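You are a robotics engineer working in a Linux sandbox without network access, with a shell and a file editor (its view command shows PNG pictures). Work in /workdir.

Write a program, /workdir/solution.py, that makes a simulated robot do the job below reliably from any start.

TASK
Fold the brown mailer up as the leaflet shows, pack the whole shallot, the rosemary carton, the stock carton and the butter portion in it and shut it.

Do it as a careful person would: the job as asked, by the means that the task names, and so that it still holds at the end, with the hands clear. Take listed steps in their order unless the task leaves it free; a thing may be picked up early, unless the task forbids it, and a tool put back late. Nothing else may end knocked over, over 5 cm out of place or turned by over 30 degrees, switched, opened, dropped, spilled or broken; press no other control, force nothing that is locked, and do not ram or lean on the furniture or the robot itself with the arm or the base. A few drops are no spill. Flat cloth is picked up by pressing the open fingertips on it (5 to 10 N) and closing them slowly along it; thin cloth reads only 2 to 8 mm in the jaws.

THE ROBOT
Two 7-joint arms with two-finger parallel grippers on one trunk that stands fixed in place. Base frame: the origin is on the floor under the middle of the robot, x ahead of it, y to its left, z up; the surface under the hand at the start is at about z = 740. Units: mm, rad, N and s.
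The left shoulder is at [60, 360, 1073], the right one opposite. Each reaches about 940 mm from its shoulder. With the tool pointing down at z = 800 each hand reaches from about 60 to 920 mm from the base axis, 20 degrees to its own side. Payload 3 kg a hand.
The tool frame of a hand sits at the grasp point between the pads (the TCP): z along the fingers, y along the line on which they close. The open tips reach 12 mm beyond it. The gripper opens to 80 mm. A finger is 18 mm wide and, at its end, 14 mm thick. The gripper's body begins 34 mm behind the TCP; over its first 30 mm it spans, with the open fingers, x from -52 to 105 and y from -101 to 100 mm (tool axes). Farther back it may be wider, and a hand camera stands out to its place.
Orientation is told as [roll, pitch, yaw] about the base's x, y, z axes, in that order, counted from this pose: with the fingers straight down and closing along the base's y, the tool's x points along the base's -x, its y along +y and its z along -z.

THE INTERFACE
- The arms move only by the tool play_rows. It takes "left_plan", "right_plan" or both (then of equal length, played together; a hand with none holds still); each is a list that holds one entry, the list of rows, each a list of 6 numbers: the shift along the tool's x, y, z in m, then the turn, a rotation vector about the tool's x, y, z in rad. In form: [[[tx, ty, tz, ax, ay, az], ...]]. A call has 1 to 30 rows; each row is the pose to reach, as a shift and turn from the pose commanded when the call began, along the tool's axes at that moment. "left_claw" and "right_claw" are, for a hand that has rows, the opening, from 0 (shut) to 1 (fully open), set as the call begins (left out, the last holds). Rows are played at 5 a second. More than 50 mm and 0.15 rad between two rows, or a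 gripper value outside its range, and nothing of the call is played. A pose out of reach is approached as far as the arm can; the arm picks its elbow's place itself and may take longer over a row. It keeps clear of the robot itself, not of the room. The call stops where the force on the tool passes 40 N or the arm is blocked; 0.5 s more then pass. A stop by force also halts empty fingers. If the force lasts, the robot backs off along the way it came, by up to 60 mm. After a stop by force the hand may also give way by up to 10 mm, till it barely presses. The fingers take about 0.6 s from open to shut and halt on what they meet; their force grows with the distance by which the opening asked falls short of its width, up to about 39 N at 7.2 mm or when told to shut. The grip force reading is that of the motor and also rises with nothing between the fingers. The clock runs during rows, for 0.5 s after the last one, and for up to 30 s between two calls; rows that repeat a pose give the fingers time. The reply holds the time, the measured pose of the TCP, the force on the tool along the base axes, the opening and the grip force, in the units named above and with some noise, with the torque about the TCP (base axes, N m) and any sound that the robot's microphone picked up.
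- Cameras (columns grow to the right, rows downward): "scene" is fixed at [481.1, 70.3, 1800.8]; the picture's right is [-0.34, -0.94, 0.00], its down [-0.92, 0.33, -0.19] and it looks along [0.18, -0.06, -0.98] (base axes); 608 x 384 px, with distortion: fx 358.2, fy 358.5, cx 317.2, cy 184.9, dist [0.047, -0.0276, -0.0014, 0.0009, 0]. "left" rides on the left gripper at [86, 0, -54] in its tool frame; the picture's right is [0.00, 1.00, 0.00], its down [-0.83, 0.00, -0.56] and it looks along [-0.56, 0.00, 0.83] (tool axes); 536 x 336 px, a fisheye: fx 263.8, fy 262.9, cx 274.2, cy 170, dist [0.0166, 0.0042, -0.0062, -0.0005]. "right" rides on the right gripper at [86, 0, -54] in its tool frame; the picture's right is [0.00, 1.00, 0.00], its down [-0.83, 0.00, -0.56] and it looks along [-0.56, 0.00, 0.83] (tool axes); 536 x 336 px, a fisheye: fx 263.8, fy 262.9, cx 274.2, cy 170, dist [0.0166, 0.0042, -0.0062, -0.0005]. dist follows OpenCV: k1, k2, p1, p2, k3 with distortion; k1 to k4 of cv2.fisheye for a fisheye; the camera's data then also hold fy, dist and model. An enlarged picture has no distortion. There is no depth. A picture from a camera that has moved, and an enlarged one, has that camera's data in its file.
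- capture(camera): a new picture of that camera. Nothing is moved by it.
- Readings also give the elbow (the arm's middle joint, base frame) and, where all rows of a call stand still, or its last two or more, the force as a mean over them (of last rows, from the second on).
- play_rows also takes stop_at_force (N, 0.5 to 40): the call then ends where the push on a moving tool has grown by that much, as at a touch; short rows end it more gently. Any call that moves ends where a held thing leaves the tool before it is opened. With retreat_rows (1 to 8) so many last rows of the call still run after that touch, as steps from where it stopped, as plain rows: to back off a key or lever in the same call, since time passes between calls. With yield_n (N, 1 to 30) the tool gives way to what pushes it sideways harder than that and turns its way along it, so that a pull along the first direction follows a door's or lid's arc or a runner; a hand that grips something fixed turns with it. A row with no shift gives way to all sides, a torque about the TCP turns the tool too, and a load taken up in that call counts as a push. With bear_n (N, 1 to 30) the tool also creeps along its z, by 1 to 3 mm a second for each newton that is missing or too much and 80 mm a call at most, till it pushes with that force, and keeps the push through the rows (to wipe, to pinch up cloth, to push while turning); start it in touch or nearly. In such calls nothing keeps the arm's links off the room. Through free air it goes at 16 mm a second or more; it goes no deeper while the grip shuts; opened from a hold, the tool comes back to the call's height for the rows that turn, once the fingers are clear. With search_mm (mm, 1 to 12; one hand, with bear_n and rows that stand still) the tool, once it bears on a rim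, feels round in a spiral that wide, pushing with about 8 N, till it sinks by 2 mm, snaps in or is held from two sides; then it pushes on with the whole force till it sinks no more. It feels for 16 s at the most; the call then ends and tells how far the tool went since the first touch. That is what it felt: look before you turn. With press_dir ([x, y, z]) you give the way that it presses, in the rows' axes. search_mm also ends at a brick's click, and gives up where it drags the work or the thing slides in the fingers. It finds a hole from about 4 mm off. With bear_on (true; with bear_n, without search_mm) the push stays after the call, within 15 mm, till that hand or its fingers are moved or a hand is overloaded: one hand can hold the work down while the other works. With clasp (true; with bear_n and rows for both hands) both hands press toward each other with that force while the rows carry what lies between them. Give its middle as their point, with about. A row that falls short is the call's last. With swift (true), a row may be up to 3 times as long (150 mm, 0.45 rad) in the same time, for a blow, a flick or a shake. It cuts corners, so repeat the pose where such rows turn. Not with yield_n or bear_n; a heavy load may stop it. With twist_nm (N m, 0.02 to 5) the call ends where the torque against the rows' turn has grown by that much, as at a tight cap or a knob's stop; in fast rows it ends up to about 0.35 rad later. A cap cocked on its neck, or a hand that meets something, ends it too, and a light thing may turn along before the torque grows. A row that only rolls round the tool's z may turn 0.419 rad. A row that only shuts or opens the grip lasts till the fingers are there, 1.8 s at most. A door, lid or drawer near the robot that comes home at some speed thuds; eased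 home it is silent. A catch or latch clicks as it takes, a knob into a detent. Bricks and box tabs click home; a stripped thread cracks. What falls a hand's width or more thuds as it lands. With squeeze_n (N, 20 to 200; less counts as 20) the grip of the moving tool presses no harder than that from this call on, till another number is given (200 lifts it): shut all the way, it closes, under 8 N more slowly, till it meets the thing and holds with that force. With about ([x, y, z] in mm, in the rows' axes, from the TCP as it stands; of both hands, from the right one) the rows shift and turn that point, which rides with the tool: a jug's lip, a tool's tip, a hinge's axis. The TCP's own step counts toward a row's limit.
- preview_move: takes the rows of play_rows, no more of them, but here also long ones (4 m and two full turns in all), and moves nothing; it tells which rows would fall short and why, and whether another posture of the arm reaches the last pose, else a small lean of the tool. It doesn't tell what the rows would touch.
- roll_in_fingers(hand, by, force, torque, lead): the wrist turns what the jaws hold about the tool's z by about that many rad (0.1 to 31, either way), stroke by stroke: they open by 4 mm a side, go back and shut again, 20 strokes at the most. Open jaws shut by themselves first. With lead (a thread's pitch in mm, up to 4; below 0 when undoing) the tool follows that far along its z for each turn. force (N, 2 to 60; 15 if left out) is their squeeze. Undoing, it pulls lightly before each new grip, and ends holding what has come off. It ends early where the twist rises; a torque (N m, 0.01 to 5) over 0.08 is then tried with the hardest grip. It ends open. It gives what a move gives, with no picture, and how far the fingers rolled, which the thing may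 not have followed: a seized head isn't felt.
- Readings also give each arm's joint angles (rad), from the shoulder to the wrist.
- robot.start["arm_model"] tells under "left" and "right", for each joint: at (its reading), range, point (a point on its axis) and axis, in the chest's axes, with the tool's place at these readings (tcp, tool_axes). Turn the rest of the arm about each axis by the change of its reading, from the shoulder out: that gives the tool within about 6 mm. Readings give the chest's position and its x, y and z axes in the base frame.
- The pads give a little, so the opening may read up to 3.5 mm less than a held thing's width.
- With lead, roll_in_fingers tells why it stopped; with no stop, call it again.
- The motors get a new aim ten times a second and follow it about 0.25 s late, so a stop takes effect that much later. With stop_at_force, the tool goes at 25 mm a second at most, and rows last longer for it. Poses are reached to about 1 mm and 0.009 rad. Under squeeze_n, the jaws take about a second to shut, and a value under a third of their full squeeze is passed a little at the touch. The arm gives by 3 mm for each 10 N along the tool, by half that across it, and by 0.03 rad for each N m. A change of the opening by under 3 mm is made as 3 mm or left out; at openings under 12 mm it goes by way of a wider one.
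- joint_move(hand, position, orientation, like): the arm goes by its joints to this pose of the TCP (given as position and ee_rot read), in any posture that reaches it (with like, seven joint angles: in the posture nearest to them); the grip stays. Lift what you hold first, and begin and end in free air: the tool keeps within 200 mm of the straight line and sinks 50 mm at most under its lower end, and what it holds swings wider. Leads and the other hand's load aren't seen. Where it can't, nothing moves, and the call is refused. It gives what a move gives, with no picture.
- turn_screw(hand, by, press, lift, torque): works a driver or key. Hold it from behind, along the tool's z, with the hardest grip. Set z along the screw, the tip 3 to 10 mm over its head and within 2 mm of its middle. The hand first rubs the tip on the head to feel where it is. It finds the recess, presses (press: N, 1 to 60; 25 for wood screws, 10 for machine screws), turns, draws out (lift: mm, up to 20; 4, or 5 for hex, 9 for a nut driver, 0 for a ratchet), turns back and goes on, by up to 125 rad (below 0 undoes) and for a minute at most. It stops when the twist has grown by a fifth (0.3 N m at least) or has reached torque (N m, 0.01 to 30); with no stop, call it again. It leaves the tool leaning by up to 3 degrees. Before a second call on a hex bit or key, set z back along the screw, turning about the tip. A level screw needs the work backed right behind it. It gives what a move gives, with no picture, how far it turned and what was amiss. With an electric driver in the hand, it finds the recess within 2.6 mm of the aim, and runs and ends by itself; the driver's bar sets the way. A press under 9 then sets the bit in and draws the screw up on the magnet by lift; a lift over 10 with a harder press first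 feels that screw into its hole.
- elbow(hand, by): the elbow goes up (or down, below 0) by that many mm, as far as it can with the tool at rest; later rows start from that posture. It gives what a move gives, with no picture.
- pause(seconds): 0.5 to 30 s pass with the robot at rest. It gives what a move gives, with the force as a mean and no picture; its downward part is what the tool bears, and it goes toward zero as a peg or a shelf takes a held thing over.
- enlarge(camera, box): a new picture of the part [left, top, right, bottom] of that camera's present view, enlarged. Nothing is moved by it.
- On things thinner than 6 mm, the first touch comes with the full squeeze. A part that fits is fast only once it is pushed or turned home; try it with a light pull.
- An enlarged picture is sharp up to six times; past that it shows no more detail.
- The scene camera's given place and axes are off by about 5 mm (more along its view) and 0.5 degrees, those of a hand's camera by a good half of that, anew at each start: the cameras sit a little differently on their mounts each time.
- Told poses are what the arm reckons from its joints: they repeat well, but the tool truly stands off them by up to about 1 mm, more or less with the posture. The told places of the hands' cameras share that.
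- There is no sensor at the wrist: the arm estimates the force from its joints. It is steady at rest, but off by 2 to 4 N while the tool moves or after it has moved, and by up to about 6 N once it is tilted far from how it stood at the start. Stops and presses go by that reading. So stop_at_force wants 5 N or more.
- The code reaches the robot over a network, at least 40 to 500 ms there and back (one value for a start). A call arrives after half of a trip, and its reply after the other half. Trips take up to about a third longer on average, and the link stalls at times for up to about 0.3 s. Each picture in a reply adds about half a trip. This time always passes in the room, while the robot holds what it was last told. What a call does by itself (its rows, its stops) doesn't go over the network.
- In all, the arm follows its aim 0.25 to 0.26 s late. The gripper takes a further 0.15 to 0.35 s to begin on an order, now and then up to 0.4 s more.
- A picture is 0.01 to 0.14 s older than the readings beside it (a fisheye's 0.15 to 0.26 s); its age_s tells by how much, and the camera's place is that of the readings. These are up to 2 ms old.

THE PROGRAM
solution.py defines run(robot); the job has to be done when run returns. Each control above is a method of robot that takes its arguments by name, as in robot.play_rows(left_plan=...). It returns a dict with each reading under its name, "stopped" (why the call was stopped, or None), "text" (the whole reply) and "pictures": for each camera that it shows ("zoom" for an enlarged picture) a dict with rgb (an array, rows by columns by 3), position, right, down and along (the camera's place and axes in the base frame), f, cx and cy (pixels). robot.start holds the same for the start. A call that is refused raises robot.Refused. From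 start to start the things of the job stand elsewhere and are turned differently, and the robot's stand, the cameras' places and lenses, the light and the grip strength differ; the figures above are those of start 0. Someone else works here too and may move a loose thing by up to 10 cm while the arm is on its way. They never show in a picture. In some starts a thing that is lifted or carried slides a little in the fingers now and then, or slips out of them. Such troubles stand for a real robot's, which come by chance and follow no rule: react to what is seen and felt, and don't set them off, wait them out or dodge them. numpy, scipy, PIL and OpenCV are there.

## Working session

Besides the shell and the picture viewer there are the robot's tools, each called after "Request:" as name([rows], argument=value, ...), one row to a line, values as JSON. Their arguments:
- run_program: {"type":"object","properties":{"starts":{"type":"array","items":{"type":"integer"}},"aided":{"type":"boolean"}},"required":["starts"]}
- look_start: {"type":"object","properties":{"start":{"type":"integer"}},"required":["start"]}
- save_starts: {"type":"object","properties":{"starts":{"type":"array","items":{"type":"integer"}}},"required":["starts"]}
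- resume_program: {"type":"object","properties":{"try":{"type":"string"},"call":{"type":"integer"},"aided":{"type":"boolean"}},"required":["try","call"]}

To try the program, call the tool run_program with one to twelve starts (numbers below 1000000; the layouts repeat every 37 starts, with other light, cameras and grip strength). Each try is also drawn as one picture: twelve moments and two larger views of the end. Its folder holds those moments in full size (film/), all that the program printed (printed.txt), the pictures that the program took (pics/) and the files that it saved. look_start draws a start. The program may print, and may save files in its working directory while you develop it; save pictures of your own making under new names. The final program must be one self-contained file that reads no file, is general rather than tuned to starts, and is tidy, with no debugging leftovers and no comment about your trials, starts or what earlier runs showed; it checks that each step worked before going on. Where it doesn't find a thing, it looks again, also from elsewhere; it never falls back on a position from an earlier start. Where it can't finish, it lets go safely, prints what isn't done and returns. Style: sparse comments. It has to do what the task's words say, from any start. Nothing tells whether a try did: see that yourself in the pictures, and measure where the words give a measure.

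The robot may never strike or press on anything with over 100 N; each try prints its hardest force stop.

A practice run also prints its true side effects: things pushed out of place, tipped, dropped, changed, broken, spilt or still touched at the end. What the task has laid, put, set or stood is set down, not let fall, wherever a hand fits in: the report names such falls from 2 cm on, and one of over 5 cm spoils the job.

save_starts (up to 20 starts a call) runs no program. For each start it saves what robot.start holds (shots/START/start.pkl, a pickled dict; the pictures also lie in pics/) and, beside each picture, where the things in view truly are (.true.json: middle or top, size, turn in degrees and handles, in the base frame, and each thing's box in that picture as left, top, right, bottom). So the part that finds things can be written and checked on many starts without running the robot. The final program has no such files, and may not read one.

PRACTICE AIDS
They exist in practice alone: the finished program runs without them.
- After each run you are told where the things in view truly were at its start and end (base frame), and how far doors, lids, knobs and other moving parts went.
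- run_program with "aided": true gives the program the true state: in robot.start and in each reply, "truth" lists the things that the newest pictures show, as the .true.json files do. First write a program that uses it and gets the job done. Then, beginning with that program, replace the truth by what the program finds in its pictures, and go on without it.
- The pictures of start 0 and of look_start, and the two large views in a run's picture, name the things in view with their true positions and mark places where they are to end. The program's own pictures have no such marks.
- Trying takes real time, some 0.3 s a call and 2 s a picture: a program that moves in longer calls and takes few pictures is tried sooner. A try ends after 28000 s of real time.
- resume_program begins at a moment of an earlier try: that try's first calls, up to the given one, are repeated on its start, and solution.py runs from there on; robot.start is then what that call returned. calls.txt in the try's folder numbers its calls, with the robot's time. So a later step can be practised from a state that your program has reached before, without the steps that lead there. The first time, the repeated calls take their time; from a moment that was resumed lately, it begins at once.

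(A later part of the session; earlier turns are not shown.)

```bash
cd /workdir && cat src/c_arms.py src/d_poses.py src/e_plan.py
```

```text
# The arms. A hand's attitude is split into a lean and a yaw, so that wide turns avoid the wrist's stop.

def split(T, side):
    Q = T[:3, :3] @ DOWN
    axis = np.array([-Q[1, 2], Q[0, 2], 0.0])
    lean = axis * np.degrees(np.arctan2(norm(axis), Q[2, 2])) / max(norm(axis), 1e-9)
    return np.r_[T[:3, 3], lean[:2], wrap(yaw_of(turn(*-lean) @ Q) + 90 * side) - 90 * side]


def join(x):
    return pose(x[:3], turn(x[3], x[4]) @ turn(z=x[5]) @ DOWN)


def wide_turn(A, B):
    return apart(A, B)[1] >= 45 and max(A[2, 2], B[2, 2]) < -0.5


def rows_needed(A, B, side, speed, spin):
    distance, angle = apart(A, B)
    if wide_turn(A, B):
        change = split(B, side) - split(A, side)
        angle = norm(change[3:5]) + abs(change[5])
    return max(1, int(np.ceil(max(distance / speed, angle / spin) - 1e-6)))


def between(A, B, side, n):
    if wide_turn(A, B):
        return [join(x) for x in steps([split(A, side), split(B, side)], n)]
    return [blend(A, B, t) for t in np.arange(1, n + 1) / n]


def block(x0, x1, y0, y1, z0, z1, step):
    return grid(*[np.linspace(a, b, max(2, round((b - a) / step) + 1)) for a, b in ((x0, x1), (y0, y1), (z0, z1))])


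def fingers(opening):
    x, share, z = grid(np.linspace(-9, 9, 5), (0, 0.5, 1), np.linspace(-25, 12, 10)).T
    y = opening / 2 + share * (13.5 + 0.66 * np.maximum(-6 - z, 0))
    return np.r_[np.c_[x, y, z], np.c_[x, -y, z]]


BODY = np.r_[block(-24, 24, -103, 103, -112, -34, 16), block(-52, -28, -16, 16, -85, -44, 16),
             block(73, 115, -21, 21, -87, -45, 14), block(-45, 45, -45, 45, -260, -112, 30)]


SWIVELS = 0, 20, 40, 60


class Arm:
    """The kinematics of one arm. Its swivel is how far the elbow leans outward."""

    def __init__(self, start, name):
        model = start['arm_model'][name]
        self.side = SIDE[name]
        self.zero, self.range = np.degrees(model['at']), np.degrees(model['range'])
        self.range[3, 0] += 15
        self.points = np.array(model['point'], float)
        self.axes = model['axis'] / norm(model['axis'], axis=1, keepdims=True)
        self.chest = pose(start['chest position'], np.transpose(start['chest axes']))
        self.tool = pose(model['tcp'], axes(model['tool_axes'][0], model['tool_axes'][2]))

    def forward(self, q):
        """The tool's pose, and each joint's point and axis."""
        X, points, directions = self.chest, [], []
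        for p, axis, angle in zip(self.points, self.axes, q - self.zero):
            points.append(moved(X, p))
            directions.append(X[:3, :3] @ axis)
            R = turn(*axis * angle)
            X = X @ pose(p - R @ p, R)
        return X @ self.tool, np.array(points), np.array(directions)

    def solve(self, T, q, swivel=None):
        """The joint angles nearest to q that reach T, regardless of their limits; NaN if there are none."""
        for _ in range(25 if np.isfinite(q).all() else 0):
            X, points, directions = self.forward(q)
            miss = np.r_[(T[:3, 3] - X[:3, 3]) / 300, np.radians(turn_of(T[:3, :3] @ X[:3, :3].T))]
            J = np.r_[np.cross(directions, X[:3, 3] - points).T / 300, directions.T]
            if swivel is not None:
                miss = np.r_[miss, -self.side * sin(swivel) - directions[3, 2]]
                J = np.r_[J, [np.r_[np.cross(directions[:3], directions[3])[:, 2], np.zeros(4)]]]
            if np.abs(miss).max() < 3e-3:
                return q
            change = np.degrees(J.T @ np.linalg.solve(J @ J.T + 1e-4 * np.eye(len(miss)), miss))
            q = q + change / max(1, np.abs(change).max() / 17)
        return np.full(7, np.nan)

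    def postures(self, T, swivel):
        """The joint angles that reach T at that swivel, with the shoulder turned either way."""
        q = np.array([0, 15, 0, 110, 0, 55, -45.0])
        home = self.forward(q)[0]
        for share in (0.3, 0.6, 1):
            q = self.solve(home, q, swivel * share)
        start, goal = split(home, self.side), split(T, self.side)
        for x in steps([start, np.r_[goal[:5], start[5]]], 5):
            q = self.solve(join(x), q, swivel)
        middle = self.range[6].mean()
        q[6] = middle + wrap(q[6] + (goal[5] - start[5]) * self.side - middle)
        q = self.solve(T, q, swivel)
        return [q for q in (q, np.r_[wrap(q[0] + 180), -q[1], wrap(q[2] + 180), q[3:]]) if self.slack(q) > 0]

    def routes(self, poses, swivels):
        """The ways to pass the poses within the joints' limits, each with the swivel that it begins at."""
        found = [(swivel, self.route(poses, q)) for swivel in swivels for q in self.postures(poses[0], swivel)]
        return [(swivel, route) for swivel, route in found if self.slack(route) > 0]

    def route(self, poses, q):
        """The joint angles at each of the poses, passing from one to the next in rows."""
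        found, last = [], poses[0]
        for T in poses:
            for X in between(last, T, self.side, rows_needed(last, T, self.side, 90, 20)):
                q = self.solve(X, q)
            found.append(q)
            last = T
        return np.array(found)

    def slack(self, route):
        """The least angle left to any joint's limit or to a locked wrist."""
        q = np.reshape(route, (-1, 7))
        wrist = np.hypot(q[:, 5], np.abs(q[:, 4]) - 90) - 10
        return np.nan_to_num(np.c_[q - self.range[:, 0], self.range[:, 1] - q, wrist].min(), nan=-99)

    def aloft(self, T, height):
        """T raised to that height at least. Near the shoulder it leans outward, which spares the elbow."""
        outward = (T[:3, 3] - moved(self.chest, self.points[1]))[:2]
        x, y = 20 * ramp(norm(outward), 370, 270) * ramp(height, 24, 100) * outward / norm(outward)
        return pose([*T[:2, 3], max(T[2, 3], TABLE + height)], turn(-y, x) @ T[:3, :3])

    def bones(self, q):
        """Points along the forearm, and along the wrist and the hand."""
        X, points, _ = self.forward(q)
        hand = np.r_[np.linspace([0, 0, -230], [0, 0, -20], 7), np.linspace([0, -70, -73], [0, 70, -73], 5)]
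        return np.linspace(points[3], points[4], 10), moved(X, np.r_[hand, [[70, 0, -66]]])


def arm_gap(first, second):
    """The room to spare between each forearm and the other arm."""
    def distance(a, b):
        return norm(a[:, None] - b, axis=2).min()
    return min(distance(first[0], second[0]) - 230, distance(first[0], second[1]) - 150,
               distance(second[0], first[1]) - 150)


class Rig:
    """The robot with its latest readings."""

    def __init__(self, robot):
        self.robot = robot
        self.readings = dict(robot.start)
        self.clicks = 0
        self.left, self.right = Hand(self, 'left'), Hand(self, 'right')
        self.left.other, self.right.other = self.right, self.left

    def call(self, control, **arguments):
        try:
            reply = getattr(self.robot, control)(**arguments)
        except self.robot.Refused as refusal:
            raise Failed(f'{control} was refused: {refusal}') from refusal
        self.readings.update(reply)
        self.clicks += ' '.join(re.findall('heard:.*', reply['text'])).count('click')
        return reply

    def pause(self, seconds):
        self.call('pause', seconds=seconds)

    def move(self, paths, speed=45, spin=8, opening=None, hold=0, **options):
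        """Takes hands through their poses together, by speed (mm) and spin (degrees) a row. Tells of a touch."""
        paths = {hand: np.reshape(path, (-1, 4, 4)) for hand, path in paths.items()}
        rows = {hand: [hand.aim] for hand in paths}
        for k in range(max(map(len, paths.values()))):
            goals = {hand: path[min(k, len(path) - 1)] for hand, path in paths.items()}
            n = max(rows_needed(rows[hand][-1], goal, hand.side, speed, spin) for hand, goal in goals.items())
            for hand, goal in goals.items():
                rows[hand] += between(rows[hand][-1], goal, hand.side, n)
        rows = {hand: poses[1:] + poses[-1:] * hold for hand, poses in rows.items()}
        claws = {} if opening is None else {f'{hand.name}_claw': min(opening / 80, 1.0) for hand in paths}
        while any(rows.values()):
            played = self.play({hand: poses[:30] for hand, poses in rows.items()}, {**options, **claws})
            if played is None:
                return True
            rows, claws = {hand: poses[played:] for hand, poses in rows.items()}, {}
        return False

    def play(self, plans, options):
        """Plays one call and tells how many rows are done; None after a touch that was asked for."""
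        for hand, poses in plans.items():
            offsets = inv(hand.aim) @ np.array(poses)
            rows = np.c_[offsets[:, :3, 3] / 1000, np.radians(turn_of(offsets[:, :3, :3]))]
            options[f'{hand.name}_plan'] = [rows.tolist()]
        reply = self.call('play_rows', **options)
        short = 'out of reach' in reply['text']
        if not reply['stopped'] and not short:
            for hand, poses in plans.items():
                hand.aim = poses[-1]
            return len(poses)
        overloaded = 'passed its limit' in reply['text']
        for hand in (self.left, self.right) if overloaded else plans:
            hand.aim, hand.adrift = hand.at(), True
        if 'held thing left' in reply['text']:
            if not any(hand.holds for hand in plans):
                return int(re.search(r'stopped in row (\d+)', reply['text']).group(1))
        elif 'stop_at_force' in options and not short and not overloaded:
            return None
        raise Failed(reply['stopped'] or 'a pose is out of reach')


class Hand:
    def __init__(self, rig, name):
        self.rig, self.name, self.side = rig, name, SIDE[name]
        self.arm = Arm(rig.robot.start, name)
        self.aim, self.adrift = self.at(), False
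        self.holds = None

    def read(self, what):
        return np.array(self.rig.readings[f'{self.name}_{what}'])

    def at(self):
        return pose(self.read('position'), Rotation.from_euler('xyz', self.read('ee_rot')).as_matrix() @ DOWN)

    def width(self):
        return float(self.read('grip_width'))

    def joints(self):
        return np.degrees(self.read('joint angles'))

    def move(self, path, **options):
        return self.rig.move({self: path}, **options)

    def grip(self, opening, rows=4, **options):
        self.move(self.aim, opening=opening, hold=rows - 1, **options)

    def travel(self, poses, opening=None, swivels=SWIVELS):
        """Goes through free air to the first of the poses, and arrives in a posture that suits them all."""
        poses = np.reshape(poses, (-1, 4, 4))
        others = self.other.arm.bones(self.other.joints())
        way = self.arm.route([self.aim] + between(self.aim, poses[0], self.side, 4), self.joints())

        def merit(route):
            slack = self.arm.slack(route)
            return min(slack, 20, *[10 + arm_gap(others, self.arm.bones(q)) / 4 for q in route if slack > 0])

        def change(route):
            return np.nan_to_num(np.abs(route[0] - way[-1]).max())
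        best = max([route for _, route in self.arm.routes(poses, swivels)], default=None,
                   key=lambda route: merit(route) - change(route) / 20)
        if best is None:
            raise Failed('a pose is out of reach')
        if (self.adrift or self.arm.slack(way) < 3 or change(best) > 20
                or merit(self.arm.route(poses, way[-1])) < min(merit(best) - 1, 10)):
            self.swing(poses[0], best[0])
        self.move(poses[0], opening=opening, hold=1)

    def rise(self, height):
        if self.aim[2, 3] < TABLE + height:
            self.move(self.arm.aloft(self.aim, height))

    def swing(self, T, goal, splits=2):
        """Moves by the joints, in parts if the tool would stray from the straight line."""
        halfway = (self.joints() + goal) / 2
        middle, line = self.arm.forward(halfway)[0], (self.aim[:3, 3] + T[:3, 3]) / 2
        if not splits or norm(middle[:3, 3] - line) < 70 and middle[2, 3] > line[2] - 25:
            try:
                reply = self.rig.call(
                    'joint_move', hand=self.name, position=T[:3, 3].tolist(), like=np.radians(goal).tolist(),
                    orientation=Rotation.from_matrix(T[:3, :3] @ DOWN).as_euler('xyz').tolist())
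            except Failed:
                if not splits:
                    raise
            else:
                self.aim, self.adrift = (self.at(), True) if reply['stopped'] else (T, False)
                if reply['stopped']:
                    raise Failed(reply['stopped'])
                return
        middle[:3, 3] = line + [0, 0, 15]
        solved = self.arm.solve(middle, halfway)
        self.swing(middle, solved if np.isfinite(solved).all() else halfway, splits - 1)
        self.swing(T, goal, splits - 1)

    def feel(self, T, direction, depth):
        """Pushes on from T until something holds the tool back. Tells how far past T that is."""
        lag = (self.aim[:3, 3] - self.at()[:3, 3]) @ direction
        for reach in depth + np.arange(4) * 1.5:
            self.move(pose(reach * direction) @ T, speed=2, hold=2)
            gone = (self.at()[:3, 3] - T[:3, 3]) @ direction
            if reach - gone - lag > 0.9:
                return gone
        raise Failed('nothing was felt where it was seen')


# Hand poses in the mailer's frame.

def tip(u, v, z, facing, lean_u=0, lean_v=0, at=(0, 0, 12)):
    """A hand from above with its point `at` on (u, v, z), its camera toward `facing`, leaning toward u and v."""
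    R = turn(-lean_v, lean_u) @ turn(z=180 + facing) @ DOWN
    return pose([u, v, z] - R @ at, R)


def presser(u, v, z):
    return tip(u, v, z, 90, 0, 26, (9, 0, 12))


def pusher(u, facing, v, z, lean=0):
    """Shut fingers that push toward the lid."""
    return tip(u, v, z, facing, 0, -lean, (9 * sin(facing), -13.5 * cos(facing), 12))


def plough(u, facing, angle):
    """The pusher behind the front wall when that stands at the angle."""
    lean = np.clip((angle - 15) * 0.75, 0, 30)
    along = np.array([-cos(angle), sin(angle)])
    corner = moved(fold('front', angle), [0, -132, 0])[1:]
    v, z = corner - 12 * (np.array([-sin(lean), cos(lean)]) if angle + lean < 90 else along)
    return pusher(u, facing, v + 2, z, lean)


def ploughing(u, facing):
    return [pusher(u, facing, -160, 110), pusher(u, facing, -139, 0), plough(u, facing, 55), plough(u, facing, 95),
            pusher(u, facing, -145, 55, 30)]


def hover(T, height):
    T = back(T, 80)
    return up(T, height - T[2, 3])


def front_grip(s, angle):
    return fold('front', angle) @ pose([s * 26, -122, CARD / 2], axes([s, 0, 0], [0, 1, 0]))


def dragging(s, places, angle):
    """The hand's poses while it slides the mailer through the places and lets the front wall go at the angle."""
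    last = front_grip(s, angle)
    return [M @ front_grip(s, 88) for M in places[::3]] + [places[-1] @ last, places[-1] @ hover(last, 140)]


def front_hold(s, angle):
    """A grip on the front wall that leans out of the other hand's way."""
    return fold('front', angle) @ pose([s * 45, -123, CARD / 2], axes([s, 0, 0], [-s * sin(25), cos(25), 0]))


def hinged(s, back_angle, front_angle, slack):
    """The grip on the front wall while the floor swings up about the back crease."""
    return crease(0, 69, 0, -1, back_angle) @ pose([0, slack, 0]) @ front_grip(s, front_angle)


def behind_ear(ear, wall_angle, angle, gap=0):
    """Shut fingers that just touch the outside of an ear."""
    wall, _, outline = PANELS[ear]
    s = ear[1]
    if wall == 'front':
        R = tip(0, 0, 0, 90 - 90 * s, s * 25)[:3, :3]
        point = s * np.interp(angle, [0, 40], [155, 150]), -96, 0
    else:
        R = tip(0, 0, 0, 270 + s * np.interp(angle, [0, 50], [45, 28]), s * np.interp(angle, [30, 110], [40, 27]),
                np.interp(angle, [0, 50], [-10, -20]))[:3, :3]
        point = s * np.interp(angle, [0, 60], [162, 152]), np.interp(angle, [0, 60], [107, 103]), 0
    X = fold(wall, wall_angle) @ fold(ear, angle)
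    T = pose(moved(X, point) - 12 * R[:, 2], R)
    inside = moved(inv(X) @ T, fingers(0))
    return pose(-X[:3, 2] * (inside[depth_in(outline, inside) > -0.6, 2].max(initial=0) + gap)) @ T


def straddle(s, u, z, lean=0, reach=13.5):
    """Half-open fingers across a side wall; the inner one's tip is at (u, z), `reach` from its pad."""
    return tip(s * u, -5, z, 270, s * lean, at=(0, s * (STRADDLE / 2 + reach), 12))


def side_arc(s, *angles):
    """The straddling fingers behind the side, by their angle about its crease."""
    radii = np.interp(angles, (25, 35, 50, 90, 116), (111, 104, 104, 108, 105))
    leans = np.interp(angles, (35, 50, 90), (24, 18, 0))
    return [straddle(s, 108 + r * cos(a), r * sin(a), lean) for a, r, lean in zip(angles, radii, leans)]


def roll(s, angle):
    """The straddling fingers on the inner wall, which is turned in by the angle from the upright outer wall."""
    wall = fold(('outer', 1), 90) @ fold(('top', 1), 0.6 * angle) @ fold(('inner', 1), 0.4 * angle)
    u, _, z = moved(wall, [229 if angle <= 90 else 215.5, 0, 0])
    return straddle(s, u, z, reach=13.5 if angle <= 90 else 0)


def lid_frame(angle):
    return pose([0, 0.7, 0]) @ fold('back', 89.5) @ fold('lid', angle)


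def from_side(s, u, v, z, slant=0):
    """A level hand beside the upright lid; it is given in the flat lid's place."""
    return pose([s * u, v, z], axes([0, cos(slant), sin(slant)], [-s, 0, 0]))


def flap_grip(s, angle, press=0):
    R = axes([0, 1, 0], [-s * cos(12), -sin(12), 0])
    return pose([0, -press, 0]) @ fold('flap', angle) @ pose([s * 78, 298.6, CARD / 2] - 12 * R[:, 2], R)


def wing_grip(s, angle):
    return fold(('wing', s), angle) @ from_side(s, 143, 217, CARD / 2)


def wing_palm(s, angle, gap):
    """The open hand with its palm on the wing's edge."""
    return from_side(s, 63 + 53.3 * cos(angle) + 1.6 * sin(angle) + gap, 227, 53.3 * sin(angle) - 20.4, 3)


def wing_cage(s, u, opening, gap):
    """One finger behind the lid and the other, with its tip at u, against the wing."""
    return from_side(s, u + 12, 217, opening / 2 - gap)


def lid_cage(s, flap_angle, press=2):
    """One finger behind the lid and the other on the flap, in the flat lid's place."""
    R = axes([s, 0, 0], [0, -cos(40), sin(40)])
    point = moved(fold('flap', flap_angle), [0, 298.6 - press, 0])
    return pose(point - R @ [0, s * CAGE / 2, 12], R)


def on_lid(s, angle, lean):
    """The cage's rear finger on the lid."""
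    R = axes([s, 0, 0], [0, sin(lean), -cos(lean)])
    return pose(moved(lid_frame(angle), [0, 229, 0]) - R @ [0, -s * CAGE / 2, 12], R)


def on_wall(s, u, z):
    """Nearly level, open fingers over the top of a side wall."""
    R = axes([0, 0, 1], [-s * cos(8), 0, -sin(8)])
    return pose([s * u, 0, 66.3 + z] - R @ [-9, 0, 12], R)


STRADDLE, CAGE = 48, 43.5
# The blank's outline with a margin, and the room that a hand needs before its front wall.
EXTENT = [(s * u, v, 0) for s in (-1, 1) for u, v in ((254, 80), (254, -80), (165, 255), (100, 338), (184, -145), (70, -225))]
# Where each grocery goes: u, v, its turn, how far off its middle it is held, and how far it is slid to the back wall.
PACKING = {'butter': (12, 31, 0, 19, 8), 'rosemary': (-47, 9, 0, 0, 9),
           'stock': (54, -11, 0, 10, 0), 'shallot': (6, -31, 33, 0, 0)}


# Planning: which hand does what, in which posture.


class Planner:
    def __init__(self, hands, room):
        self.hands, self.room = hands, room
        self.relief = room.relief()
        self.x = min(480.0, room.depth - 262)
        reach = block(self.x - 50, self.x + 60, -420, 420, TABLE + 30, TABLE + 30, 10)
        self.y = min((0, -12, 12, -24, 24), key=lambda y: room.clashes(self.relief, reach + [0, y, 0]))

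    def bench(self, hand):
        """Where the mailer lies while this hand raises the back wall."""
        return on_table(self.x, 120 * hand.side, 90 + 90 * hand.side)

    def centre(self):
        return on_table(self.x + 5, self.y, -90)

    def options(self, hand, poses, opening):
        """The swivels at which the hand can pass the poses, each with the joints' slack and route."""
        cloud = np.r_[BODY, fingers(opening)]
        if any(self.room.clashes(self.relief, moved(T, cloud)) for T in poses):
            return []
        return [(swivel, hand.arm.slack(route), route) for swivel, route in hand.arm.routes(poses, (5, 25, 50))]

    def front(self, M):
        """How to raise the front wall: the pushing hand, its u and facing, and the pressing arm's swivel."""
        plans = []
        for hand in self.hands:
            for u in (-38, 38):
                for presser_swivel, presser_slack, (_, pressing) in self.options(
                        hand.other, M @ [presser(u, 15, 110), presser(u, 15, 0)], 80):
                    bones = hand.other.arm.bones(pressing)
                    for facing in (0, 180):
                        for swivel, slack, route in self.options(hand, M @ ploughing(u, facing), 0):
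                            gap = min(arm_gap(bones, hand.arm.bones(q)) for q in route)
                            score = min(slack, presser_slack, (gap + 20) / 3, 22) - (swivel + presser_swivel) / 100
                            plans.append((score, (hand, u, facing, presser_swivel)))
        score, plan = max(plans, key=lambda entry: entry[0], default=(0, None))
        return plan if score > 3 else None

    def shove(self, M, distance):
        """How both hands push the flat blank toward its lid: for each its u, facing and swivel."""
        plans = []
        for s in (-1, 1):
            plan, score = {}, np.inf
            for hand in self.hands:
                u = 210 * s * hand.side
                ways = [(slack, facing, swivel, route) for facing in (0, 90, 180, 270)
                        for swivel, slack, route in self.options(
                            hand, M @ [pusher(u, facing, v, z) for v, z in ((-80, 90), (-75, 0), (distance - 65, 0))], 0)]
                plan[hand] = (u, *max(ways, key=lambda way: min(way[0], 25) - way[2] / 100, default=(0, 0, 0, None)))
                score = min(score, plan[hand][1])
            if score:
                gap = min(arm_gap(*[hand.arm.bones(plan[hand][4][k]) for hand in self.hands]) for k in range(3))
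                plans.append((min(score, gap / 3), {hand: (u, facing, swivel) for hand, (u, _, facing, swivel, _) in plan.items()}))
        score, plan = max(plans, key=lambda entry: entry[0], default=(0, None))
        return plan if score > 4 else None

    def ways(self, M, goal):
        """Places for the blank from M to the goal: it is turned where there is room all round."""
        pivot = pose([0, 95, 0])
        start, end = (M @ pivot)[:2, 3], (goal @ pivot)[:2, 3]
        spot = min(self.room.depth - 312, 520), 0
        change = wrap(yaw_of(goal) - yaw_of(M))
        for corner in (start, (start[0], 0)):
            for yaw in yaw_of(M) + np.array([change, change - 360 * np.sign(change)]):
                if abs(yaw - yaw_of(M)) < 230:
                    keys = [(*point, yaw_of(M)) for point in (start, corner, spot)] + [(*spot, yaw), (*end, yaw)]
                    yield [M] + [on_table(*key) @ inv(pivot) for key in steps(keys, 12)]

    def drag(self, M, front_angle):
        """How to bring the blank to a bench: the dragging hand, its side, the places, the bench's hand."""
        plans = []
        rim = MAILER.rim({'x': 0, 'y': 0, 'yaw': 0, 'front': 88})[0] - [0, 0, TABLE]
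        for folder in self.hands:
            for places in self.ways(M, self.bench(folder)):
                brushes = sum(self.room.clashes(self.relief, moved(place, rim)) for place in places[2:])
                length = sum(apart(A, B)[1] for A, B in zip(places, places[1:]))
                for hand in self.hands:
                    for s in (-1, 1):
                        grip = front_grip(s, front_angle)
                        poses = [M @ hover(grip, 170), M @ grip, *dragging(s, places, 60)]
                        for _, slack, _ in self.options(hand, poses, 32):
                            score = min(slack, 20) - brushes / 5 - length / 60 + (hand is folder) / 2
                            plans.append((score, (hand, s, places, folder)))
        return max(plans, key=lambda entry: entry[0], default=(0, None))[1]

    def grasp(self, item, height, offset, relief):
        """The best way to take an item: its cost, the hand, the pose and the opening."""
        plans = []
        for hand in [hand for hand in self.hands if hand.side * item['y'] > -120]:
            for yaw in item['yaw'], item['yaw'] + 180:
                T = above(item['x'], item['y'], height + 12, yaw) @ pose([offset, 0, 0])
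                poses = [hand.arm.aloft(T, 135), hand.arm.aloft(T, 60), T]
                slack = max([hand.arm.slack(route) for _, route in hand.arm.routes(poses, (0, 30))], default=0)
                for spare in (22, 12) * int(slack > 1):
                    opening = item['size'][1] + spare
                    clashes = self.room.clashes(relief, moved(T, np.r_[BODY, fingers(opening)]))
                    cost = clashes + abs(wrap(yaw + 20 * hand.side)) / 180 - spare / 50 + 2 * (slack < 12)
                    plans.append((cost + max(0, -hand.side * item['y']) / 10, hand, T, opening))
        return min(plans, key=lambda entry: entry[0], default=(np.inf, None, None, None))

    def free_spot(self, item, hand, relief, needed):
        """The nearest place on the hand's side where the item is out of the way and easy to take again."""
        spots = grid(range(380, 790, 12), np.arange(340, 620, 12) * hand.side, (0, 90))
        cost = norm(spots[:, :2] - [item['x'], item['y']], axis=1) + 0.6 * np.abs(spots[:, 0] - 500) + spots[:, 2]
        taken = needed | ~self.room.bare | (relief > 0)
        for x, y, yaw in spots[np.argsort(cost)]:
            spot = {**item, 'x': x, 'y': y, 'yaw': -yaw * hand.side}
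            if not taken[self.room.draw([footprint(spot, 10)])].any():
                cost, taker, T, _ = self.grasp(spot, 12, 0, cv2.dilate(relief, np.ones((5, 5))))
                if cost < 0.5 and taker is hand:
                    return spot
        raise Failed('there is no free spot on the table')
```

```bash
cd /workdir && sed -n 1,420p src/f_job.py
```

```text
class Job:
    def __init__(self, robot):
        self.rig = Rig(robot)
        self.hands = self.rig.left, self.rig.right
        self.cameras = {name: Camera(name) for name in ('scene', 'left', 'right')}
        self.scene = self.box = self.room = self.planner = None
        self.items, self.locked = {}, []
        self.lead = self.rig.right
        self.swivels = 0, 20

    def steps(self):
        yield 'find the mailer and the groceries', self.survey
        yield 'raise the front wall', self.raise_front
        yield 'raise the back wall', self.raise_back
        for first in (True, False):
            for ear in ('front ear', 'back ear'):
                yield f'fold in a {ear}', lambda ear=ear, first=first: self.fold_ear(ear, self.worker(first))
        for first in (False, True):
            yield 'roll and lock a side wall', lambda first=first: self.fold_side(self.worker(first))
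        for name in PACKING:
            yield f'pack the {name}', lambda name=name: self.pack(name)
        yield 'crease the tuck flap', self.crease_flap
        yield 'fold in the lid wings', self.crease_wings
        yield 'shut the lid', self.shut

    def attempt(self, step, tries=4):
        for remaining in reversed(range(tries)):
            try:
                return step()
            except Failed as trouble:
                print(f'Trouble: {trouble}')
                self.withdraw()
                if not remaining:
                    raise
                if self.planner:
                    self.try_to(self.observe)

    @staticmethod
    def try_to(action, *arguments):
        try:
            action(*arguments)
        except Failed as trouble:
            print(f'Trouble: {trouble}')
            return False
        return True

    @property
    def M(self):
        return frame_of(self.box)

    def angle(self, name):
        return self.box.get(name, 0.0)

    def fixed(self, name):
        """Whether a locked side wall holds this crease."""
        return bool(self.locked) if name in ('front', 'back') else name[0] != 'wing' and name[1] in self.locked

    def work(self, paths, **options):
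        """Moves hands along poses given in the mailer's frame."""
        return self.rig.move({hand: self.M @ np.array(path) for hand, path in paths.items()}, **options)

    def both(self, path_of, **options):
        """Moves both hands, each on its own side of the centred mailer."""
        self.work({hand: path_of(-hand.side) for hand in self.hands}, **options)

    def rest(self, hand, opening=80):
        hand.travel(above(470, 320 * hand.side, 280, -60 * hand.side, -18), opening, self.swivels)

    def stand_aside(self, hand):
        hand.travel(above(340, 580 * hand.side, 310, -60 * hand.side, -20), 80, (0, 20))

    def withdraw(self):
        """Lets go of everything and brings the hands to rest."""
        for hand in self.hands:
            self.try_to(self.back_off, hand)
        for hand in sorted(self.hands, key=lambda hand: hand.side * hand.aim[1, 3]):
            self.try_to(self.rest, hand)

    def back_off(self, hand):
        if hand.holds in GOODS and hand.width() > 12:
            self.set_down(hand, self.items[hand.holds])
        hand.holds = None
        if hand.aim[2, 3] < TABLE + 250:
            hand.move(up(hand.aim, 6), speed=3)
            if 1 < hand.width() < 60:
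                hand.grip(hand.width() + (8 if hand.width() > 25 else 20), squeeze_n=200)
            hand.move(back(hand.aim, 70 if hand.aim[2, 2] < -0.5 else 130), speed=15)
        hand.rise(310 if self.box and self.angle('back') else 200)

    # Looking

    def view(self, name):
        return View(self.cameras[name], self.rig.call('capture', camera=name)['pictures'][name])

    def zoom(self, points, margin):
        uv = self.scene.project(np.reshape(points, (-1, 3)))
        size = np.array(self.scene.rgb.shape[1::-1])
        box = np.r_[np.clip(uv.min(0) - margin / 3, 0, size - 40), np.clip(uv.max(0) + margin / 3, 40, size)]
        reply = self.rig.call('enlarge', camera='scene', box=box.astype(int).tolist())
        return View(self.cameras['scene'], reply['pictures']['zoom'])

    def sweep(self, x, y, height, yaw, pitch):
        self.rig.move({hand: above(x, y * hand.side, height, yaw * hand.side, pitch) for hand in self.hands}, hold=1)
        return [self.view(hand.name) for hand in self.hands]

    def survey(self):
        views = self.sweep(430, 360, 320, 0, 25)
        self.scene = self.view('scene')
        views.append(self.scene)
        box = search(MAILER, {'x': 540, 'y': 0, 'yaw': 0}, views, 'card', 320, 10, range(0, 360, 6))
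        close = self.zoom(MAILER.rim(box), 60)
        views += self.sweep(540, 260, 270, -90, 10) + self.sweep(640, 230, 260, -165, 0)
        box, _, share, count = fit(MAILER, box, {'x': 50, 'y': 50, 'yaw': 20}, views + [close],
                                   reaches=(30, 20, 12, 8, 5, 3, 2.5), calibrate=True)
        if share < 0.85 or count < 400:
            raise Failed('the mailer was not found')
        self.box = box
        self.items = {name: find_item(name, views) for name in GOODS}
        for name, item in self.items.items():
            self.items[name] = item or self.find(name)
        self.room = Room(views, box, self.items.values())
        self.planner = Planner(self.hands, self.room)

    def find(self, name):
        """Looks for a grocery all over the table, from one place after another."""
        views = []
        for places in (((430, 360, 320, 0, 25), (620, 440, 320, -30, 10)), ((400, 480, 320, -70, 25),)):
            for place in places:
                views += self.sweep(*place) + [self.view('scene')]
            item = find_item(name, views)
            if item:
                return item
        raise Failed(f'the {name} was not found')

    def observe(self, *unsure):
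        """Updates the mailer's place and creases; the unsure ones may stand anyhow. Tells how far it has moved."""
        views = [self.view(hand.name) for hand in self.hands]
        for wide in (False, True):
            box = dict(self.box)
            if wide:
                views.append(self.zoom(MAILER.rim(box), 130))
                box = search(MAILER, box, views, 'card', 140, 7, range(-60, 61, 4))
            for name in unsure:
                box[name] = scan(box, name, range(0, 121, 6), views)
            loose = [name for name in PANELS if box.get(name) and not self.fixed(name)]
            doubt = {'x': 15, 'y': 15, 'yaw': 6, **dict.fromkeys([*loose, *unsure], 5)}
            box, spread, share, count = fit(MAILER, box, doubt, views)
            if share > 0.8 and count > 60 and max(spread['x'], spread['y'], 3 * spread['yaw']) < 2:
                distance, angle = apart(self.M, frame_of(box))
                self.box = box
                return distance + 3 * angle
        raise Failed('the mailer is not seen clearly')

    def confirm(self, *unsure):
        if self.observe(*unsure) > 20:
            raise Failed('the mailer has moved')

    def check(self, name, expected, least):
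        self.box[name] = expected
        self.observe(name)
        if self.angle(name) < least:
            raise Failed(f'the crease {name} stands at {self.angle(name):.0f} degrees')

    # The groceries

    def relief(self, without):
        height = self.room.relief([item for name, item in self.items.items() if name != without])
        points = np.r_[MAILER.face(self.box), MAILER.rim(self.box)[1]]
        np.maximum.at(height, tuple(self.room.cells(points).T), points[:, 2] - TABLE)
        return height

    def grasp(self, name, offset=0):
        return self.planner.grasp(self.items[name], 10.5 if name == 'shallot' else 12, offset, self.relief(name))

    def pick(self, name, offset=0, onward=lambda hand: []):
        """Takes a grocery, looking again just before the fingers go down. Tells by which hand."""
        looked = None
        for _ in range(6):
            _, hand, T, opening = self.grasp(name, offset)
            if hand is None:
                raise Failed(f'the {name} is out of reach')
            if looked and looked[0] is hand and max(apart(T, looked[1])) < 12:
                break
            if self.crosses(hand, T):
                self.stand_aside(hand.other)
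            hand.travel([hand.arm.aloft(T, 135), hand.arm.aloft(T, 60), T, *onward(hand)], opening)
            item = self.items[name]
            seen = find_item(name, [self.view(hand.name)], item['x'], item['y'], 170)
            self.items[name], looked = seen or self.find(name), seen and (hand, T)
        else:
            raise Failed(f'the {name} does not stay put')
        hand.move(hand.arm.aloft(T, 60), opening=opening)
        if hand.move(T, speed=5, hold=1, stop_at_force=7):
            raise Failed(f'the fingers met something beside the {name}')
        hand.grip(0, 6, squeeze_n=20)
        if abs(hand.width() + 1 - self.items[name]['size'][1]) > 5:
            raise Failed(f'missed the {name}')
        hand.holds = name
        return hand

    @staticmethod
    def crosses(hand, T):
        return hand.side * (T[1, 3] - hand.other.aim[1, 3]) < 450

    def carry(self, hand, goal):
        """Carries the held grocery to a place over the goal, as low as what lies between allows."""
        relief = self.relief(hand.holds)
        length, width, _ = self.items[hand.holds]['size']
        cloud = np.r_[BODY, fingers(width), block(-length / 2 - 20, length / 2 + 20, -width / 2, width / 2, 22, 36, 8)]
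        for height in (45, 65, 85, 120, 160, 320):
            start, end = hand.arm.aloft(hand.aim, height), up(goal, TABLE + height - goal[2, 3])
            if not any(self.room.clashes(relief, moved(T, cloud)) for T in between(start, end, hand.side, 16)):
                break
        hand.move([start, end], speed=30)

    def set_down(self, hand, spot):
        yaw = spot['yaw'] + 180 * round(wrap(yaw_of(hand.aim @ pose([0, 0, 0], DOWN)) - spot['yaw']) / 180)
        T = above(spot['x'], spot['y'], 24, yaw)
        if apart(hand.aim, T)[0] > 15:
            self.carry(hand, T)
        hand.move(T, speed=5, stop_at_force=7)
        self.items[hand.holds] = spot
        self.release(hand, 14)

    @staticmethod
    def release(hand, spare):
        hand.holds = None
        hand.grip(hand.width() + spare, 3, squeeze_n=200)
        hand.move(up(hand.aim, 95), hold=1)

    def clear_way(self, places):
        """Parks the groceries that lie where the mailer and the hands will pass."""
        outline = cv2.convexHull(np.concatenate([moved(M, EXTENT)[:, :2] for M in places]).astype(np.float32))
        needed = self.room.draw([outline[:, 0], rectangle(0, 1100, self.planner.y - 335, self.planner.y + 335)])
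        while True:
            names = [name for name, item in self.items.items() if needed[self.room.draw([footprint(item)])].any()]
            if not names:
                return
            self.attempt(lambda: self.park(min(names, key=lambda name: self.grasp(name)[0]), needed))

    def park(self, name, needed):
        hand = self.pick(name)
        self.set_down(hand, self.planner.free_spot(self.items[name], hand, self.relief(name), needed))
        self.rest(hand)

    def pack(self, name):
        self.let_go()
        self.swivels = 0, 20
        self.centre()
        u, v, twist, offset, slide = PACKING[name]

        def over(z, v=v - slide):
            return tip(u, v, z, 270 + twist) @ pose([offset, 0, 0])
        hand = self.pick(name, offset, lambda hand: self.M @ [tip(-260 * hand.side, -65, 105, 270), over(105), over(21)])
        self.carry(hand, self.M @ tip(-260 * hand.side, -65, 105, 270))
        self.work({hand: [tip(-260 * hand.side, -65, 105, 270), over(105, -50), over(105)]}, hold=1)
        seen = self.in_hand(hand)
        if abs(seen - offset) > 9:
            raise Failed(f'the {name} has slid in the fingers')
        offset = max(seen, v - 13)
        self.confirm()
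        if self.work({hand: [over(92), over(72)]}, speed=5, stop_at_force=7):
            raise Failed(f'the {name} met a wall')
        self.work({hand: over(45)}, speed=15)
        if not self.work({hand: over(21)}, speed=4, stop_at_force=7) and slide:
            self.work({hand: over(21, v)}, speed=4, hold=1)
        self.release(hand, 7)
        item = self.items[name] = placed_at(self.items[name], self.M @ pose([u, v, 0], turn(z=90 + twist)))
        seen = find_item(name, [self.view(hand.name)], item['x'], item['y'], 90)
        self.work({hand: [tip(u, -65, 115, 270), tip(-260 * hand.side, -65, 150, 270)]})
        if not seen:
            raise Failed(f'the {name} is not in the mailer')
        self.items[name] = seen

    def in_hand(self, hand):
        """How far off its middle the grocery is held."""
        T, item = hand.at(), self.items[hand.holds]
        seen = fit_item(hand.holds, item['size'], [self.view(hand.name)], T[0, 3], T[1, 3], T[2, 3] - TABLE - 24)
        if seen['score'] < 0.15:
            raise Failed(f'the {hand.holds} is not seen in the hand')
        return (T[:2, 3] - [seen['x'], seen['y']]) @ T[:2, 0]

    # The front and back walls

    def raise_front(self):
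        if self.angle('front') > 40:
            return
        for distance in range(0, 240, 40):
            M = self.M @ pose([0, distance, 0])
            plan = self.planner.front(M)
            drag = plan and self.planner.drag(M, 55)
            shove = drag and distance and self.planner.shove(self.M, distance)
            if drag and (shove or not distance):
                break
        else:
            raise Failed('the front wall is out of reach')
        self.clear_way([self.M] + drag[2][:25])
        if shove:
            self.shove(shove, distance)
            plan = self.planner.front(self.M) or plan
        hand, u, facing, swivel = plan
        self.stand_aside(hand)
        hand.other.travel(self.M @ [presser(u, 15, 110), presser(u, 15, 0)], 80, [swivel])
        self.work({hand.other: presser(u, 15, 14)})
        self.work({hand.other: presser(u, 15, -3.5)}, speed=3, hold=1)
        hand.travel(self.M @ ploughing(u, facing), 0)
        self.confirm()
        if self.angle('front') < 12:
            self.lift_edge(hand, u, facing)
        self.work({hand: [pusher(u, facing, -142, 20), pusher(u, facing, -140, 4)]}, speed=10, hold=1)
        self.work({hand: [plough(u, facing, angle) for angle in range(15, 96, 4)]})
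        self.rig.pause(10)
        self.work({hand: [plough(u, facing, angle) for angle in (85, 75, 65)]
                   + [pusher(u, facing, -145, 55, 30), pusher(u, facing, -160, 110, 10)]}, speed=15)
        self.work({hand.other: [presser(u, 15, 20), presser(u, 60, 130)]}, hold=1)
        self.check('front', 55, 40)
        self.withdraw()

    def lift_edge(self, hand, u, facing):
        """Lifts the flat front wall by the friction of a fingertip on its edge, so that it stays a little open."""
        self.work({hand: [pusher(u, facing, -145, 25), pusher(u, facing, -139, 8)]}, speed=15)
        self.work({hand: pusher(u, facing, -139, 2.5)}, speed=2, hold=2)
        floor = 0.7 + hand.aim[2, 3] - hand.at()[2, 3]
        self.work({hand: [pusher(u, facing, -139, floor), pusher(u, facing, -137, floor)]}, speed=2, hold=1)
        width = 63 - hand.feel(self.M @ pusher(u, facing, -132, floor), self.M[:3, 1], 3)
        arc = [(-69 - (width - 3 - 0.3 * min(angle, 6)) * cos(angle), floor + width * sin(angle))
               for angle in range(2, 41, 2)]
        self.work({hand: [pusher(u, facing, v, z) for v, z in arc]}, hold=1)
        self.work({hand: pusher(u, facing, -150, 45)}, speed=10)

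    def shove(self, plan, distance):
        def move(*points, **options):
            self.work({hand: [pusher(u, facing, v, z) for v, z in points]
                       for hand, (u, facing, _) in plan.items()}, **options)
        for hand, (u, facing, swivel) in plan.items():
            hand.travel(self.M @ [pusher(u, facing, -80, 90), pusher(u, facing, distance - 65, 0)], 0, [swivel])
        self.confirm()
        move((-75, 20), (-75, 0.8), speed=10, hold=1)
        move((distance - 65, 0.8), speed=8)
        move((distance - 80, 10), (distance - 80, 130), hold=1)
        self.box = placed_at(self.box, self.M @ pose([0, distance, 0]))
        self.confirm()
        self.withdraw()

    def pinch(self, hand, grip_at, onward, height=170, swivels=SWIVELS):
        """Takes the front wall between the fingers."""
        start = grip_at(self.angle('front'))
        hand.travel([self.M @ hover(start, height), self.M @ start, *onward], 32, swivels)
        self.work({hand: hover(start, 140)}, hold=1)
        self.confirm()
        grip = grip_at(self.angle('front'))
        self.work({hand: back(grip, 40)})
        self.work({hand: grip}, speed=12, hold=1)
        hand.grip(0, 5, squeeze_n=200)
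        if not 1.5 < hand.width() < 6:
            raise Failed('missed the front wall')
        hand.holds = 'mailer'

    def unpinch(self, hand, grip_at, angle):
        self.work({hand: grip_at(angle)}, speed=5, spin=4)
        self.box['front'], hand.holds = angle, None
        hand.grip(26, 3)
        self.work({hand: hover(grip_at(angle), 140)}, hold=1)

    def drag(self, hand, s, places):
        """Slides the pinched mailer through the places, with its front wall upright."""
        grip = front_grip(s, 88)
        self.work({hand: [front_grip(s, angle) for angle in np.linspace(self.angle('front'), 88, 4)]}, spin=5)
        shift = inv(places[0]) @ self.M
        try:
            hand.move([up(M @ blend(shift, np.eye(4), t) @ grip, 3) for M, t in zip(places, np.linspace(0, 1, len(places)))]
                      + [places[-1] @ grip], speed=18, spin=4.5, hold=1)
        finally:
            self.box = placed_at(self.box, hand.aim @ inv(grip))

    def near(self, goal, distance, angle):
        return np.less(apart(self.M, goal), (distance, angle)).all()

    def raise_back(self):
        hand = self.lead.other
        if not self.near(self.planner.bench(hand), 20, 7):
            plan = self.planner.drag(self.M, self.angle('front'))
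            if not plan:
                raise Failed('the mailer cannot be brought within reach')
            dragger, s, places, hand = plan
            self.lead = hand.other
            self.clear_way(places[:25])
            self.stand_aside(dragger.other)
            self.pinch(dragger, lambda angle: front_grip(s, angle), dragging(s, places, 60),
                       320 if self.angle('back') else 170)
            self.drag(dragger, s, places)
            self.unpinch(dragger, lambda angle: front_grip(s, angle), 60)
            self.observe('front')
            self.withdraw()
            if not self.near(self.planner.bench(hand), 20, 7):
                raise Failed('the mailer has not followed the hand')
        s, helper = hand.side, hand.other

        def swing(*keys):
            self.work({hand: [hinged(s, *key) for key in steps(keys, 5)]}, speed=12, spin=4.6)
        self.pinch(hand, lambda angle: front_grip(s, angle),
                   self.M @ [hinged(s, 45, 55, 4), hinged(s, 138, 15, 7), hinged(s, 0, 70, 0), hinged(s, 0, 127, 0)])
        if self.angle('back') < 50:
            self.work({hand: front_grip(s, 55)}, speed=5, spin=4)
            if self.angle('back') < 20:
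                helper.travel(self.M @ [presser(0, 308, 120), presser(0, 308, 0)], 80, (0, 20))
                self.box['front'] = 55
                self.confirm()
                self.work({helper: presser(0, 308, 12)})
                self.work({helper: presser(0, 308, -4)}, speed=2, hold=1)
            swing((0, 55, 0), (10, 60, 2), (20, 65, 4), (45, 55, 4), (70, 28, 4), (87, 12, 7))
            if self.angle('back') < 20:
                self.work({helper: [presser(0, 310, 20), presser(0, 370, 140)]})
            self.stand_aside(helper)
            self.box['back'] = 30
            swing((87, 12, 7), (110, 15, 7), (125, 15, 7), (138, 15, 7))
            self.rig.pause(12)
            swing((138, 15, 7), (110, 15, 6), (85, 20, 3), (60, 30, 0), (30, 45, 0), (0, 70, 0))
```

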